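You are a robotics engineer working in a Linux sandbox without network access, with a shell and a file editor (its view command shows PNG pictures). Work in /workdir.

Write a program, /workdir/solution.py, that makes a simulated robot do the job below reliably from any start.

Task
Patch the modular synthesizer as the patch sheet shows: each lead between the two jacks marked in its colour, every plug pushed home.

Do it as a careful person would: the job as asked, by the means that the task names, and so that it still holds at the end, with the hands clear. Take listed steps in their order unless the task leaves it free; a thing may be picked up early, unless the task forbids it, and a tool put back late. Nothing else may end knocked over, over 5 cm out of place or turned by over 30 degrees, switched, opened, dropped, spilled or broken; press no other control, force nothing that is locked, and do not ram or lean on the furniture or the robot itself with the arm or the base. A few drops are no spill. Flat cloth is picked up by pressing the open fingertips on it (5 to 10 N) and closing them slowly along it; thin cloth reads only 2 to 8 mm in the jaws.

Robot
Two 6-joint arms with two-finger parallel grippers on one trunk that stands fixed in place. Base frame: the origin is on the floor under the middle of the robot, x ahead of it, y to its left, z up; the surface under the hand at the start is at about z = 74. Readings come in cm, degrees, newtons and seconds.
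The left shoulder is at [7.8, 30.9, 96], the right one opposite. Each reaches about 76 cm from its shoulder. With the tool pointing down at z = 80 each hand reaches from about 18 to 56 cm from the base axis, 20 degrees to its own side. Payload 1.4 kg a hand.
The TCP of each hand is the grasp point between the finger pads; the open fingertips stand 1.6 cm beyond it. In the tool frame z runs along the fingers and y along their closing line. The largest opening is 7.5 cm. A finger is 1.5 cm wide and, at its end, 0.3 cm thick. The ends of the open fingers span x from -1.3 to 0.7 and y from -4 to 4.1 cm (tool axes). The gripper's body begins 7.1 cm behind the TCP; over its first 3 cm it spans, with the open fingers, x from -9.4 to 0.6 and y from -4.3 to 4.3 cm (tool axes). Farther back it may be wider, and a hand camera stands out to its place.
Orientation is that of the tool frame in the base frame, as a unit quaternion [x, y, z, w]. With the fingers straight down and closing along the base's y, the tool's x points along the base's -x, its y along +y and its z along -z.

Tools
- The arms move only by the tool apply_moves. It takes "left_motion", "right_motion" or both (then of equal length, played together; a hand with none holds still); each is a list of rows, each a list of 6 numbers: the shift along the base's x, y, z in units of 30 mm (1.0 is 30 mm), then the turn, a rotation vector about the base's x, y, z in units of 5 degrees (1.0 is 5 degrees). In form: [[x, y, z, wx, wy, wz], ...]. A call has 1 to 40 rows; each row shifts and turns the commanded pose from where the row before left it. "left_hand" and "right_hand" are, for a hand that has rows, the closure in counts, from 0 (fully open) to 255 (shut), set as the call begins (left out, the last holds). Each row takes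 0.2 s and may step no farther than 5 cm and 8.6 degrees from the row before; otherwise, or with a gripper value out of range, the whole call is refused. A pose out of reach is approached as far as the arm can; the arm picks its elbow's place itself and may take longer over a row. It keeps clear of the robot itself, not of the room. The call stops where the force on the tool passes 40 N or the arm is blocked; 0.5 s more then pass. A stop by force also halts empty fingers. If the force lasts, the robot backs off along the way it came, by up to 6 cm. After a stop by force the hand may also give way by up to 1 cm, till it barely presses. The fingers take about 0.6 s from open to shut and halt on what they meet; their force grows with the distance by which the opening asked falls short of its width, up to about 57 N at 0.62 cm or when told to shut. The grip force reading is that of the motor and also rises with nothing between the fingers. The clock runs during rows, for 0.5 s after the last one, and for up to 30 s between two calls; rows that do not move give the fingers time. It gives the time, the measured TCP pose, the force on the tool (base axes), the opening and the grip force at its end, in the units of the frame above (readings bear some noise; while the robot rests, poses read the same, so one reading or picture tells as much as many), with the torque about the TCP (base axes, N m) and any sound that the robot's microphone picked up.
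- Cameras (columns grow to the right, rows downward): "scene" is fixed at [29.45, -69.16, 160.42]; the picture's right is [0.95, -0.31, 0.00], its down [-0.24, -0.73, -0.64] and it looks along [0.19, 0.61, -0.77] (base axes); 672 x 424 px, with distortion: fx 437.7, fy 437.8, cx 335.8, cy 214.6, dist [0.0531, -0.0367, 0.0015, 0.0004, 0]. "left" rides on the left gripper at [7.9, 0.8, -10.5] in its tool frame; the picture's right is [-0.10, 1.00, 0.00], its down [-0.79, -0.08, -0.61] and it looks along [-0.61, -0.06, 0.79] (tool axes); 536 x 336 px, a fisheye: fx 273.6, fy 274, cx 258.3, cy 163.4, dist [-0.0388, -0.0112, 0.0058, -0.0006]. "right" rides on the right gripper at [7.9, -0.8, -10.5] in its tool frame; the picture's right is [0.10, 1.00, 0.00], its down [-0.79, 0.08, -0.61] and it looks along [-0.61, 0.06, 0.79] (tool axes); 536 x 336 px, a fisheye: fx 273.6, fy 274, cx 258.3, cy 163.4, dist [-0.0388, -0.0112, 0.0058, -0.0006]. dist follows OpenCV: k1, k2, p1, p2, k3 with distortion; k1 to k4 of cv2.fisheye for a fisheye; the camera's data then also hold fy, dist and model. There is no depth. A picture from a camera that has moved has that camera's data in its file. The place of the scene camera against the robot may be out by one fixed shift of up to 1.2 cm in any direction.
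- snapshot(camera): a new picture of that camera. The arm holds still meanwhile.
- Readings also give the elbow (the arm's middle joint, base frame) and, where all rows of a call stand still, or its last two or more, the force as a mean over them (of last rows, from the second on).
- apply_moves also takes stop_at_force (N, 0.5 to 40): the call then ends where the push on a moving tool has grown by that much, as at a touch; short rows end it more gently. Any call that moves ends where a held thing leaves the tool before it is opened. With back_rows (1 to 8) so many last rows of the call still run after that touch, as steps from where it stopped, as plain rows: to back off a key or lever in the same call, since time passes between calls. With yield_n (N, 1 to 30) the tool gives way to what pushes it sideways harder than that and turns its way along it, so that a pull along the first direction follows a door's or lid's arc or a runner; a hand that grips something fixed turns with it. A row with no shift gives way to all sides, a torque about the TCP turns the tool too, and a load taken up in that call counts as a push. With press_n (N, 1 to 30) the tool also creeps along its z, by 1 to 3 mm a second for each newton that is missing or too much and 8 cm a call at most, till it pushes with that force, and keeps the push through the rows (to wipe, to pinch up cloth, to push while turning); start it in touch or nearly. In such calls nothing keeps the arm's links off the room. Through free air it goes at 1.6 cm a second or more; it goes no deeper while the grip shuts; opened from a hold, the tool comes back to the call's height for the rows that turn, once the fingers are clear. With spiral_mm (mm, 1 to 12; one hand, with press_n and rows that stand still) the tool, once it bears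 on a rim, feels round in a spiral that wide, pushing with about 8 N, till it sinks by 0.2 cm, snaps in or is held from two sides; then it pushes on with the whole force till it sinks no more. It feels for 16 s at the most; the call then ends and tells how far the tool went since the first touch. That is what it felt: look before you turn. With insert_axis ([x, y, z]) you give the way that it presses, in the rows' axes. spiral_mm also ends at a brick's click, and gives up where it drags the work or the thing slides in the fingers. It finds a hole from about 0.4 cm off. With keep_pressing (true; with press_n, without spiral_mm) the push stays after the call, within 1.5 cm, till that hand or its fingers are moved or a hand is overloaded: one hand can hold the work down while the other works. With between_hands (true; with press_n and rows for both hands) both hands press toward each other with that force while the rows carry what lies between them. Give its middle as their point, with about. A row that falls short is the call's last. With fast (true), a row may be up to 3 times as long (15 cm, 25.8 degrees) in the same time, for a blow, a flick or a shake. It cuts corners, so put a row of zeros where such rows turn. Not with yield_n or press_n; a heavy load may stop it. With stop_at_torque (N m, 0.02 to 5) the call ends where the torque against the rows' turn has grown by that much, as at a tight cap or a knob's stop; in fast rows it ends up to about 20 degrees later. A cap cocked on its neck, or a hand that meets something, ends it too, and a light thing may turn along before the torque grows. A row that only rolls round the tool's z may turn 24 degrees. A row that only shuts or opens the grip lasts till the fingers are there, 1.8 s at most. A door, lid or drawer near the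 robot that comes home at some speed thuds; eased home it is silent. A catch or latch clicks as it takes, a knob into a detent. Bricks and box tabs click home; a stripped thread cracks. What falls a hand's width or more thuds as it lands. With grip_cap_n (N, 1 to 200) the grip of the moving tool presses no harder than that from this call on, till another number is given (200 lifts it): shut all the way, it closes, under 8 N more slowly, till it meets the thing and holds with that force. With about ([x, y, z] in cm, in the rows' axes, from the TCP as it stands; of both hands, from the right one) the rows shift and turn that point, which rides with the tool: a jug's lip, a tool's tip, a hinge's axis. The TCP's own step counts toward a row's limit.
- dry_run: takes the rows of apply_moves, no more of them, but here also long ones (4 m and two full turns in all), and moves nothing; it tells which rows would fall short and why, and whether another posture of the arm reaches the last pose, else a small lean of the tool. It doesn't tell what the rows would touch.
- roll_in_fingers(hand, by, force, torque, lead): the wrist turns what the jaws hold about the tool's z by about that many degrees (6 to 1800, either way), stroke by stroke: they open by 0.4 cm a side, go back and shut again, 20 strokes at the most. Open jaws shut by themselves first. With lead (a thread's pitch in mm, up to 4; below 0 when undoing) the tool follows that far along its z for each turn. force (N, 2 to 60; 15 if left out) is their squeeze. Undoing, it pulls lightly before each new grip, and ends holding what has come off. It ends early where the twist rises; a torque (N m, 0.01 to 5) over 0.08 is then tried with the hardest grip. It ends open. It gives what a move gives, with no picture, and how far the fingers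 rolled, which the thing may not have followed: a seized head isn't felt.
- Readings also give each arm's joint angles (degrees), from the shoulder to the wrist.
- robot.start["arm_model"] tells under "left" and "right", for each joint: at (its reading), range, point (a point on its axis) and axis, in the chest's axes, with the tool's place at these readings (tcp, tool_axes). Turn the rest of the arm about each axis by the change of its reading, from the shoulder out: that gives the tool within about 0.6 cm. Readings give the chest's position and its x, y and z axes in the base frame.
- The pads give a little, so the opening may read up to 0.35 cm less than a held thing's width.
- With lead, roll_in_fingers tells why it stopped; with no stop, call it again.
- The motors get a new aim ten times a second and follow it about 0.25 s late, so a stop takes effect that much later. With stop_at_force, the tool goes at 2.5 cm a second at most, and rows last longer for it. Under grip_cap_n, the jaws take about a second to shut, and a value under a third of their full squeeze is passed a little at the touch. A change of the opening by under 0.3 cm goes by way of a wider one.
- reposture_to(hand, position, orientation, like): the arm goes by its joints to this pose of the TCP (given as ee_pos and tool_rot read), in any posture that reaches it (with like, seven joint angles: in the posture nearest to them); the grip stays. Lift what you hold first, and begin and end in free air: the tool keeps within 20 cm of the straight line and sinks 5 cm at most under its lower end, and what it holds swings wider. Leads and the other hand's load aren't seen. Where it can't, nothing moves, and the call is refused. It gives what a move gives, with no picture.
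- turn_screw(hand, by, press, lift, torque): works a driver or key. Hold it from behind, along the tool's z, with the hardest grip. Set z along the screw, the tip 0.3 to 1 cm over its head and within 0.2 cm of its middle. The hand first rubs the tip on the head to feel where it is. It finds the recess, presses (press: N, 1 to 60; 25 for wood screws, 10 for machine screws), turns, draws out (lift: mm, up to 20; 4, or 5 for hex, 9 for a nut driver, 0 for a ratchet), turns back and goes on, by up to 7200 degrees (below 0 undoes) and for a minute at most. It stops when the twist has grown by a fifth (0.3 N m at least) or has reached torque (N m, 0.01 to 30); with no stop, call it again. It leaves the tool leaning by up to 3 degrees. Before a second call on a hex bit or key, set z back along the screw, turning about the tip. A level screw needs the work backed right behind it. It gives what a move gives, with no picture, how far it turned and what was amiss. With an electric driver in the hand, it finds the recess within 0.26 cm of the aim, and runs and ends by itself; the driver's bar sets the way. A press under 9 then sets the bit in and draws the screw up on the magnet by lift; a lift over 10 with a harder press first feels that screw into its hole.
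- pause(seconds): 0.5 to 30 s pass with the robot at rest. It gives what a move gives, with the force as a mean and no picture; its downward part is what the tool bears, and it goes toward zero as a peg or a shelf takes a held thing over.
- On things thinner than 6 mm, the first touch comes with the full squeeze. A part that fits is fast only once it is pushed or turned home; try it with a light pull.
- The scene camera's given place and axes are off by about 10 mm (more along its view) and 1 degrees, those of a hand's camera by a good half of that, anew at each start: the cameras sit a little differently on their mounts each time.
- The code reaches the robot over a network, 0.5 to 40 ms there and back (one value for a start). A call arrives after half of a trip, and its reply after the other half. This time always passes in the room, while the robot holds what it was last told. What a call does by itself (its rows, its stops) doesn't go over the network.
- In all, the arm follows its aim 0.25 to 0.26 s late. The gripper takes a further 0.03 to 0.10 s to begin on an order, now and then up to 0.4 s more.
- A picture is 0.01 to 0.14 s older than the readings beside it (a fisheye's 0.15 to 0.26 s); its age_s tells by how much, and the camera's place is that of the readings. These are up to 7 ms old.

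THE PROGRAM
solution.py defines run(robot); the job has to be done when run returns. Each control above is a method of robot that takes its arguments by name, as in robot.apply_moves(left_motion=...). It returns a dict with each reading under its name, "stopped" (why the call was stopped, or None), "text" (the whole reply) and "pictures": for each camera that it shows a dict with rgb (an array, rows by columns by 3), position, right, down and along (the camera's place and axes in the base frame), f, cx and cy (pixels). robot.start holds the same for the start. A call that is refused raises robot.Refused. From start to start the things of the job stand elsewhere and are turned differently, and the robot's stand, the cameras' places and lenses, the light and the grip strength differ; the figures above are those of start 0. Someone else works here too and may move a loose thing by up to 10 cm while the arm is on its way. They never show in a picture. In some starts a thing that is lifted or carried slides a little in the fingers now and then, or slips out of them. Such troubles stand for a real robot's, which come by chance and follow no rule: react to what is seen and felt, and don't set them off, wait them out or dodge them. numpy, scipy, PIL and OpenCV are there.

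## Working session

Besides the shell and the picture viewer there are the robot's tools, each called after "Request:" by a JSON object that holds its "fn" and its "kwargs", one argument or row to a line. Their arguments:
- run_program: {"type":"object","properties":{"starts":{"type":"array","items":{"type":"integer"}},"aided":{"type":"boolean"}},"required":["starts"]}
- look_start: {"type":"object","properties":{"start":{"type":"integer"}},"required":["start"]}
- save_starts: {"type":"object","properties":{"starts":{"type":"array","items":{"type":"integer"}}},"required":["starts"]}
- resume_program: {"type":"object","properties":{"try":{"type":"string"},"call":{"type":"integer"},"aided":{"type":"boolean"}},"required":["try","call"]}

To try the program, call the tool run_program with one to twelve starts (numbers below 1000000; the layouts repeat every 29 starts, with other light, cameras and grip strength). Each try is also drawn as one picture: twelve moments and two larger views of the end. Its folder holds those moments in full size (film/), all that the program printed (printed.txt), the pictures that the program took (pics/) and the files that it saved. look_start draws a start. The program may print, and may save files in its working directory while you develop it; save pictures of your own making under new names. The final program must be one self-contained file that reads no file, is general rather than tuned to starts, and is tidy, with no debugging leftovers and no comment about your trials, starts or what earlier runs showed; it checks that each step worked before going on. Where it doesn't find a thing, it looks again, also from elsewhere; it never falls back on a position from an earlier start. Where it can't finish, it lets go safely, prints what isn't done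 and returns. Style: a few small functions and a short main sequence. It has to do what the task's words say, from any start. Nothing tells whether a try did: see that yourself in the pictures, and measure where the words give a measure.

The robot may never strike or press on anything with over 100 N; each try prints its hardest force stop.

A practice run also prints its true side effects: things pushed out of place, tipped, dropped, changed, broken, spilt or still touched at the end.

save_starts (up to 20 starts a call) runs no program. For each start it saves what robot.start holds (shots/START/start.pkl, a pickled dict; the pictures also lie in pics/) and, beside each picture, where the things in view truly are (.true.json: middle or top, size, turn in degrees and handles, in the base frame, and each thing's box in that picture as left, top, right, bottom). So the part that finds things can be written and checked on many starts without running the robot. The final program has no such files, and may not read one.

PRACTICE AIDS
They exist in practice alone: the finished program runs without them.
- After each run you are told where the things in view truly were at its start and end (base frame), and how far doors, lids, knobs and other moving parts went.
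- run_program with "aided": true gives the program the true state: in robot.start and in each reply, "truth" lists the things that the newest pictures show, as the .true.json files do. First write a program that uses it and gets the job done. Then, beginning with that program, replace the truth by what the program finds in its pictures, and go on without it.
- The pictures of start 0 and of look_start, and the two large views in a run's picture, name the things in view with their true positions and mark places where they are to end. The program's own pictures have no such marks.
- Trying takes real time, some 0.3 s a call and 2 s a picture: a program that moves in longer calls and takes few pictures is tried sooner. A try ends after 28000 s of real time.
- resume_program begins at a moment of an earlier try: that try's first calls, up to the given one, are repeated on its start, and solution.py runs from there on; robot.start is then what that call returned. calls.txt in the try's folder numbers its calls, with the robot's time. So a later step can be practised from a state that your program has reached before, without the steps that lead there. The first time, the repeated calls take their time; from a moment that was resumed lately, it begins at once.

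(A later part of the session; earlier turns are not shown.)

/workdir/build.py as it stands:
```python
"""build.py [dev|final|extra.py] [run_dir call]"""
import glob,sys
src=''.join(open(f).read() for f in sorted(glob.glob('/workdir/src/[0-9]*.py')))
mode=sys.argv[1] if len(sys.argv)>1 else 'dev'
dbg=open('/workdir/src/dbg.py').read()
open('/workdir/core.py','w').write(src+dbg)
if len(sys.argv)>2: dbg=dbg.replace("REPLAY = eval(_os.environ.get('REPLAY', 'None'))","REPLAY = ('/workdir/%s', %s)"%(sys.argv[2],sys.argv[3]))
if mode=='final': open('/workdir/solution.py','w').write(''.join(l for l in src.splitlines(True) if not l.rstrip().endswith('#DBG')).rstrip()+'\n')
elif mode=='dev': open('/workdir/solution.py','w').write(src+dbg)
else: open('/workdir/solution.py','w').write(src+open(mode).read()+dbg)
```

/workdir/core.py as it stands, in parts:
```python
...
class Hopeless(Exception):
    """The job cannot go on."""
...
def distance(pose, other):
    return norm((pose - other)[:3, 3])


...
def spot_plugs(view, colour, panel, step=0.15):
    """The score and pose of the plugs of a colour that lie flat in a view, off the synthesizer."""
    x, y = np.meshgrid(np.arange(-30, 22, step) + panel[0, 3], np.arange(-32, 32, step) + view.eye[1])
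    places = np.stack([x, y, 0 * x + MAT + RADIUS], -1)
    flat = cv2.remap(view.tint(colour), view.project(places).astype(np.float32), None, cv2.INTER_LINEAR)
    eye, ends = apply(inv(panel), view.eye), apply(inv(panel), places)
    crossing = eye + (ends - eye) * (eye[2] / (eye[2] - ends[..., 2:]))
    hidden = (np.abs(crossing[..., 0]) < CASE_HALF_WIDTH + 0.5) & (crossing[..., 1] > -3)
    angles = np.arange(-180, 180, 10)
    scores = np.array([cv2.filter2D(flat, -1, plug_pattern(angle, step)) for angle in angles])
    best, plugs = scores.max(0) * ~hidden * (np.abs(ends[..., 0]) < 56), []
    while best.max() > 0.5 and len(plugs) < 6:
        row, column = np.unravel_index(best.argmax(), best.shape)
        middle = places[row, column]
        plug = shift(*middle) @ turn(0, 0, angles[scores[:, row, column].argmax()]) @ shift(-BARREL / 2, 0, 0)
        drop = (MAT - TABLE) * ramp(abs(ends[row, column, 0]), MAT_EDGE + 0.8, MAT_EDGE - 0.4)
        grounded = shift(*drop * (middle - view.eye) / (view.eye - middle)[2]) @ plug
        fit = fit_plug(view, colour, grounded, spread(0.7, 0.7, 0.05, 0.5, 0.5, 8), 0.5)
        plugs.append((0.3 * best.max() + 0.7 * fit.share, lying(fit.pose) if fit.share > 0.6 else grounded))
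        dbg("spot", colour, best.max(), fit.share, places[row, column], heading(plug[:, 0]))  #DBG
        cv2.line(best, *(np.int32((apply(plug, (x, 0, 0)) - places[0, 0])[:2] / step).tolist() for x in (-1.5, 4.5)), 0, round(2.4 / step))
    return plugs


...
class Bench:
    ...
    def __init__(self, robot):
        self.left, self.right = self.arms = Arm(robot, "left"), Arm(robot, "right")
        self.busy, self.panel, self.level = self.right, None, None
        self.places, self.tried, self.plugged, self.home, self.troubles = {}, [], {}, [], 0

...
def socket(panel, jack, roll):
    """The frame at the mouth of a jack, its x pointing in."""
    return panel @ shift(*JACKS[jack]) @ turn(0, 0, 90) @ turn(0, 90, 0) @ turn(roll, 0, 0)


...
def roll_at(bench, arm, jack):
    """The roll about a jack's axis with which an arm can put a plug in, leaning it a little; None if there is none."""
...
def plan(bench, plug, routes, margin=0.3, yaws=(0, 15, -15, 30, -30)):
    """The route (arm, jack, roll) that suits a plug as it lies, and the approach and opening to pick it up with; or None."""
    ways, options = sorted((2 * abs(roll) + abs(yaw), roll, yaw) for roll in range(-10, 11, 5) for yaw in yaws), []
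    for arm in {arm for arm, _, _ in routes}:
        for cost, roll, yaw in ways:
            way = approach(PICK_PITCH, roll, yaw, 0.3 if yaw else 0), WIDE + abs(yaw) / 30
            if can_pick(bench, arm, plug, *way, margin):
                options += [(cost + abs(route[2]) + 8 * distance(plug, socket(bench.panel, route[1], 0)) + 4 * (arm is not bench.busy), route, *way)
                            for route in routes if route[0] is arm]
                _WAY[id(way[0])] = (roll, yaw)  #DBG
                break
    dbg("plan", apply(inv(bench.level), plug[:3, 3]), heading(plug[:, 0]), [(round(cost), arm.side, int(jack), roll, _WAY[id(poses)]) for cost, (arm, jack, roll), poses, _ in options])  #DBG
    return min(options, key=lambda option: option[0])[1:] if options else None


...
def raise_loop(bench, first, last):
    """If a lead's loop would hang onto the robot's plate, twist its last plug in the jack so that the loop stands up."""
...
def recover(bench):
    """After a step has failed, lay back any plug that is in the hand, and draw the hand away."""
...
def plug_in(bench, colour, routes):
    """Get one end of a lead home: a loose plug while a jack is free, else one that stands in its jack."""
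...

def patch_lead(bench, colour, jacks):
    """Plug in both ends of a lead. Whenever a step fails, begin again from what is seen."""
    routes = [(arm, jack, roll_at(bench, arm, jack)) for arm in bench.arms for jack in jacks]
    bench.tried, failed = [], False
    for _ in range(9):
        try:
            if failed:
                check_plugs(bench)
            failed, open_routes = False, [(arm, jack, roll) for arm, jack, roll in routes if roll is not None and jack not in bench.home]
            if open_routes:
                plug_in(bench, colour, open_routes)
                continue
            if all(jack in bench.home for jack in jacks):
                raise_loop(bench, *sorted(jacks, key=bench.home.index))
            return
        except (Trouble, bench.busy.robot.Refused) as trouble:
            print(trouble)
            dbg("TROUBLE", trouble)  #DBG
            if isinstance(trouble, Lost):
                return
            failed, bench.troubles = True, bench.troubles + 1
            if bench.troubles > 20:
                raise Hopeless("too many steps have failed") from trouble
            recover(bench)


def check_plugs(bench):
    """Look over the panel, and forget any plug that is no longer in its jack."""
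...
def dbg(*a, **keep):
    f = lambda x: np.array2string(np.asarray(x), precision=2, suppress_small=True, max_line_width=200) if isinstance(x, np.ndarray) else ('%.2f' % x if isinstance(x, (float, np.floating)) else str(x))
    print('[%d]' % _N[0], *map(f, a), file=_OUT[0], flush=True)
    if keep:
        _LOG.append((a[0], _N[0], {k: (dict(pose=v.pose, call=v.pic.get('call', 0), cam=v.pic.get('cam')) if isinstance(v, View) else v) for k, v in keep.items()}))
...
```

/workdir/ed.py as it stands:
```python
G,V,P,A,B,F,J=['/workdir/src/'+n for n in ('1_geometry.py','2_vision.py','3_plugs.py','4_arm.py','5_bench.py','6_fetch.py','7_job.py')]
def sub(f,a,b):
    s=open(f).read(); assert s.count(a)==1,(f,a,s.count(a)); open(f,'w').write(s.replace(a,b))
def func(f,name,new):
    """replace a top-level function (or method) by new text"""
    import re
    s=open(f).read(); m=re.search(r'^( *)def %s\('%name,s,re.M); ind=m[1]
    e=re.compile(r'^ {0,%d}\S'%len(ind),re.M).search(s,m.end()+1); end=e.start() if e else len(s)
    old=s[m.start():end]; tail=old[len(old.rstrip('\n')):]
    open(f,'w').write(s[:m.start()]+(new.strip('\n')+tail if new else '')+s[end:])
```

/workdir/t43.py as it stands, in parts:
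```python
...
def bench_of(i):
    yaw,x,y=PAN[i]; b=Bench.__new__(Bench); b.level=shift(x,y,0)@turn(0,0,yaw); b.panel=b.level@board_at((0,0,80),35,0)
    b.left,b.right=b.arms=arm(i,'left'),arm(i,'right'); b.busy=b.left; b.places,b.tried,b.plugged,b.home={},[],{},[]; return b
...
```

View /workdir/tmp/m.png

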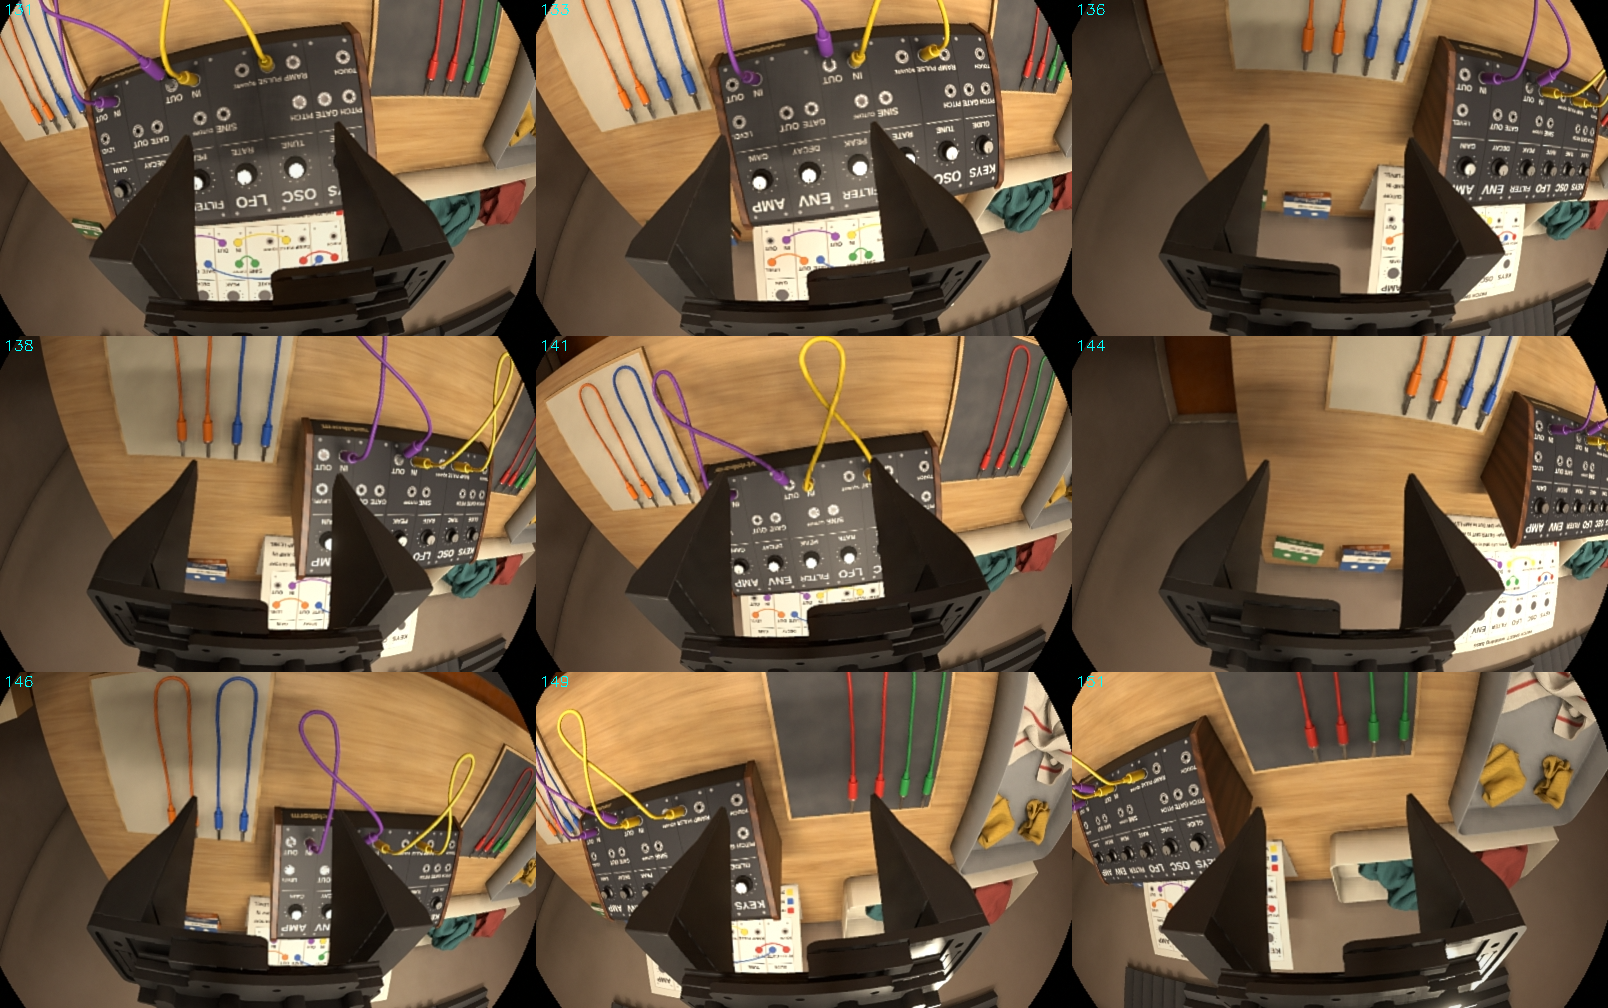

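```bash
cd /workdir; sleep 120; cat tmp/t70.txt; ps aux | grep t70 | grep -v grep | wc -l
```

```text
new      level  n=136 share 0.90 depth err -0.16+-0.12 >.45:  0 <-.6:  0 | z err -0.07+-0.11 >.3:  1 >.5:  1 104s
new      tilted n= 41 share 0.78 depth err -0.19+-0.11 >.45:  0 <-.6:  0 | z err 0.03+-0.19 >.3:  6 >.5:  0 104s
new      41     n= 20 share 0.52 depth err 0.18+-0.75 >.45:  4 <-.6:  0 | z err 0.05+-0.59 >.3: 10 >.5:  7 104s
030_start41   purple   976 s0.85 tip [-0.1  0.3 -0.6] est [ 1.3  0.5 61.1] true [ 1.3  0.6 52.6] prior [ 0.6  0.8 55.6]
030_start41   purple  1091 s0.70 tip [-0.5 -0.  -0.7] est [ 0.6  0.5 57.8] true [ 0.2  0.4 51.6] prior [ 0.2  0.3 56.2]
030_start41   purple  1093 s0.61 tip [-0.4 -0.  -0.7] est [ 0.6  0.4 58. ] true [ 0.3  0.5 51. ] prior [ 0.2  0.3 56.2]
030_start41   purple  1096 s0.70 tip [-0.3 -0.  -0.7] est [ 0.5  0.5 58. ] true [ 0.3  0.4 51.3] prior [ 0.2  0.3 56.2]
030_start41   purple  1230 s0.00 tip [ 0.6 -0.2 -0.2] est [-0.2  0.4 57.9] true [ 0.4 -0.2 61.7] prior [ 0.5  0.4 48.5]
030_start41   purple  1232 s0.64 tip [ 1.4 -0.3  1.4] est [-1.1  0.3 47.6] true [ 0.4 -0.1 61.2] prior [ 0.5  0.4 48.5]
030_start41   purple  1235 s0.49 tip [ 1.5 -0.3  1.4] est [-1.1  0.3 47.6] true [ 0.5 -0.1 60.9] prior [ 0.5  0.4 48.5]
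030_start41   purple  1461 s0.75 tip [ 2.5  0.4 -0.4] est [-1.8  0.4 54. ] true [ 0.8  0.4 50.9] prior [ 0.   0.6 50.7]
030_start41   purple  1582 s0.85 tip [-0.1 -0.   0.8] est [ 0.4  0.5 53.9] true [ 0.3  0.4 61.5] prior [-0.2  0.5 60.2]
029_start8    yellow    26 s0.84 tip [-0.4 -0.2 -0.9] est [ 0.5  1.  54.1] true [ 0.3  1.  45.1] prior [ 0.5  0.7 48.5]
0
```

```bash
cd /workdir; python3 - <<'EOF'
from ed import *
sub(P,"& (crossing[..., 1] > -3)\n","& (np.maximum(crossing[..., 1], ends[..., 1] + 3) > -3)\n")
sub(B,"self.busy, self.panel, self.level = self.right, None, None","self.busy, self.failed, self.panel, self.level = self.right, None, None, None")
sub(F,"""                options += [(cost + abs(route[2]) + 8 * distance(plug, socket(bench.panel, route[1], 0)) + 4 * (arm is not bench.busy), route, *way)
""","""                cost += 4 * (arm is not bench.busy) + 50 * (arm is bench.failed)
                options += [(cost + abs(route[2]) + 8 * distance(plug, socket(bench.panel, route[1], 0)), route, *way)
""")
func(J,'patch_lead','''def patch_lead(bench, colour, jacks):
    """Plug in both ends of a lead. Whenever a step fails, begin again from what is seen."""
    routes = [(arm, jack, roll_at(bench, arm, jack)) for arm in bench.arms for jack in jacks]
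    bench.tried, bench.failed = [], None
    for _ in range(9):
        try:
            if bench.failed:
                check_plugs(bench)
            open_routes = [(arm, jack, roll) for arm, jack, roll in routes if roll is not None and jack not in bench.home]
            if not open_routes:
                if all(jack in bench.home for jack in jacks):
                    raise_loop(bench, *sorted(jacks, key=bench.home.index))
                return
            plug_in(bench, colour, open_routes)
            bench.failed = None
        except Lost as trouble:
            print(trouble)
            dbg("TROUBLE", trouble)  #DBG
            return
        except (Trouble, bench.busy.robot.Refused) as trouble:
            print(trouble)
            dbg("TROUBLE", trouble)  #DBG
            bench.failed, bench.troubles = bench.busy, bench.troubles + 1
            if bench.troubles > 20:
                raise Hopeless("too many steps have failed") from trouble
            recover(bench)
''')
EOF
python3 build.py dev; cat rp.sh; timeout 300 ./rp.sh runs/030_start94 40 2>&1 | tail -5; grep -v errors tmp/rp/dbg.txt | tail -32 | cut -c1-160; python3 build.py dev; python3 - <<'EOF'
# reach of all jacks in all layouts with the new elbow limit
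from core import *
import core,t43
core.dbg=lambda *a,**k:None
for i in range(29):
    b=t43.bench_of(i)
    r={j:[roll_at(b,a,j) for a in b.arms] for j in (2,4,5,6,8,9,10,11,12,13,14,15)}
    print(i,[j for j,v in r.items() if v==[None,None]],end='; ')
EOF
```

```text
#!/bin/bash
# rp.sh run N : offline replay with the present code
mkdir -p /workdir/tmp/rp; cd /workdir/tmp/rp; REPLAY="('/workdir/$1',$2)" python3 -c "
import sys; sys.path.insert(0,'/workdir')
import core
try: core.run(None)
except core.EndOfReplay: print('end')"
real time 11 s, cpu 12 s
end
[17]   marks 29
[17] plug 0.93 [49.1  42.78 75.7 ] [-0.    2.54  0.  ] -1.10
[17] flanks 0.00 0.00
[18]   move left 5 [47.06 42.86 81.03] err [-0.29  0.04 -0.17] [-0.14  0.8   0.15] dq [  1.24   9.03   3.81 -23.26  -2.73   2.99] qerr [-0.14  0.07 -0.11  0.86 
[19]   marks 24
[19] plug 0.97 [49.11 42.83 75.61] [ 0.01  1.61 -0.  ] -0.92
[19] flanks 0.00 0.00
[20]   move left 8 [48.96 42.99 76.52] err [-0.05  0.16  0.12] [-0.05 -0.03  0.24] dq [ 0.    3.68  0.08 -3.76  0.    0.  ] qerr [-0.24 -0.24  0.01  0.21 -0.04 
[21]   move left 2 [49.29 42.77 76.54] err [ 0.28 -0.06  0.44] [ 0.01 -0.94 -0.21] dq [ 0.24  0.87 -0.03 -0.82  0.04 -0.05] qerr [ 0.06 -0.47  0.13 -0.58 -0.34 
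[22] poise 0
[23]   move left 25 [43.38 27.83 89.42] err [ 0.11  0.19 -0.16] [-0.14 -0.3  -0.69] dq [-0.19  5.85 -2.84 -3.01  0.02 -0.19] qerr [-0.2  -0.02  0.32 -0.6  -0.01
[24]   marks 27
[24] held 0.88 True 1.28 [ 0.69 -0.04  0.91] [48.83  0.08] tip [-4.7   0.09  0.3 ]
[24] try 4
[25]   !! REPLAY DIVERGES apply_moves apply_moves
[25]   move left 4 [45.42 27.58 85.71] err [0.11 0.05 0.08] [ 0.05 -0.15 -0.21] dq [  0.03   2.06   4.29 -10.3   -0.07   0.94] qerr [-0.03  0.04 -0.29  0.1   0.
[26]   marks 27
[26] held 0.76 True 1.28 [ 0.66 -0.03  0.92] [48.79 -0.41] tip [-0.62  0.    0.06]
[26]   trim [0.   0.06] [-0.82 -0.67]
[27]   move left 5 [46.39 27.46 84.4 ] err [-0.43 -0.02  0.66] [0.07 0.8  0.4 ] dq [-0.02  4.63 -3.44 -1.19  0.   -0.02] qerr [ 0.02 -0.63 -0.26  1.69 -0.    0.
[28]   marks 25
[28] held 0.92 True 1.28 [ 0.66 -0.03  0.92] [48.91 -0.35] tip [ 1.01 -0.02  0.02]
[31]   move left 7 [46.   27.44 84.53] err [-0.13 -0.05 -0.22] [-0.02  0.7  -0.07] dq [  0.05 -14.25  21.84 -21.89   0.27   0.11] qerr [ 0.05  0.55 -0.34  0.49 
[31] regrip [ 0.11 -0.05 -0.23  0.03  0.7  -0.09]
[33] push 12 False [ 1.08 -0.13 -0.26 -0.21  0.7   0.11] [-7.6  1.5  7.6] 1.29
[34] push 16 False [ 1.35 -0.1  -0.25 -0.33  0.9   0.08] [-15.8   0.8  12.8] 1.29
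[35] push 20 False [ 2.11 -0.14 -0.2  -0.21  0.9   0.11] [-9.6  0.9 13.6] 1.29
[36]   !! apply_moves None ['heard: snap']
[36] push 24 True [ 2.49 -0.12 -0.21 -0.17  0.9   0.2 ] [-17.4   1.6  19. ] 1.29
[38] HOME yellow 2
[39]   move left 9 [43.39 27.53 95.95] err [0.03 0.05 0.08] [-0.07 -0.5   0.2 ] dq [  0.12 -14.28  -2.28  16.56   0.02   0.12] qerr [-0.1  -0.44  0.42 -0.47 -0.
[40]   move left 9 [44.09 52.92 99.04] err [-0.12  0.54  0.04] [ 0.23 -0.01  0.61] dq [-34.88  14.28 -28.13  11.58  -7.78 -31.34] qerr [-0.62  0.42 -0.77  0.22 
0 []; 1 []; 2 []; 3 []; 4 []; 5 []; 6 []; 7 []; 8 []; 9 []; 10 []; 11 []; 12 []; 13 []; 14 []; 15 []; 16 []; 17 []; 18 []; 19 []; 20 []; 21 []; 22 []; 23 []; 24 []; 25 []; 26 []; 27 []; 28 []; 
```

```bash
cd /workdir && ls && wc -l src/*.py solution.py
```

```text
__pycache__
a1.py
a10.py
a11.py
a2.py
a3.py
a4.py
a5.py
a6.py
a7.py
a8.py
a9.py
build.py
core.py
core016.py
core029.py
core030.py
dev.py
ed.py
ev.py
lib.py
pics
rod.py
rod2.py
rp.sh
runs
shots
show.py
solution.py
src
src_016
src_017
src_021
src_023
src_024
src_026
src_029
src_030
start0
summ.py
t1.py
t10.py
t11.py
t12.py
t13.py
t14.py
t15.py
t16.py
t17.py
t18.py
t19.py
t2.py
t20.py
t21.py
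t22.py
t23.py
t24.py
t25.py
t26.py
t27.py
t28.py
t29.py
t3.py
t30.py
t31.py
t32.py
t33.py
t34.py
t35.py
t36.py
t37.py
t38.py
t39.py
t4.py
t40.py
t41.py
t42.py
t43.py
t44.py
t44b.py
t45.py
t46.py
t47.py
t48.py
t49.py
t5.py
t50.py
t51.py
t52.py
t53.py
t54.py
t55.py
t56.py
t57.py
t58.py
t59.py
t6.py
t60.py
t61.py
t62.py
t63.py
t64.py
t65.py
t66.py
t67.py
t68.py
t69.py
t7.py
t70.py
t71.py
t8.py
t9.py
tmp
tools.py
x1.py
x10.py
x11.py
x2.py
x3.py
x4.py
x5.py
x6.py
x7.py
x8.py
x9.py
   147 src/1_geometry.py
   211 src/2_vision.py
   131 src/3_plugs.py
   165 src/4_arm.py
   147 src/5_bench.py
   198 src/6_fetch.py
   305 src/7_job.py
    54 src/dbg.py
  1358 solution.py
  2716 total
```

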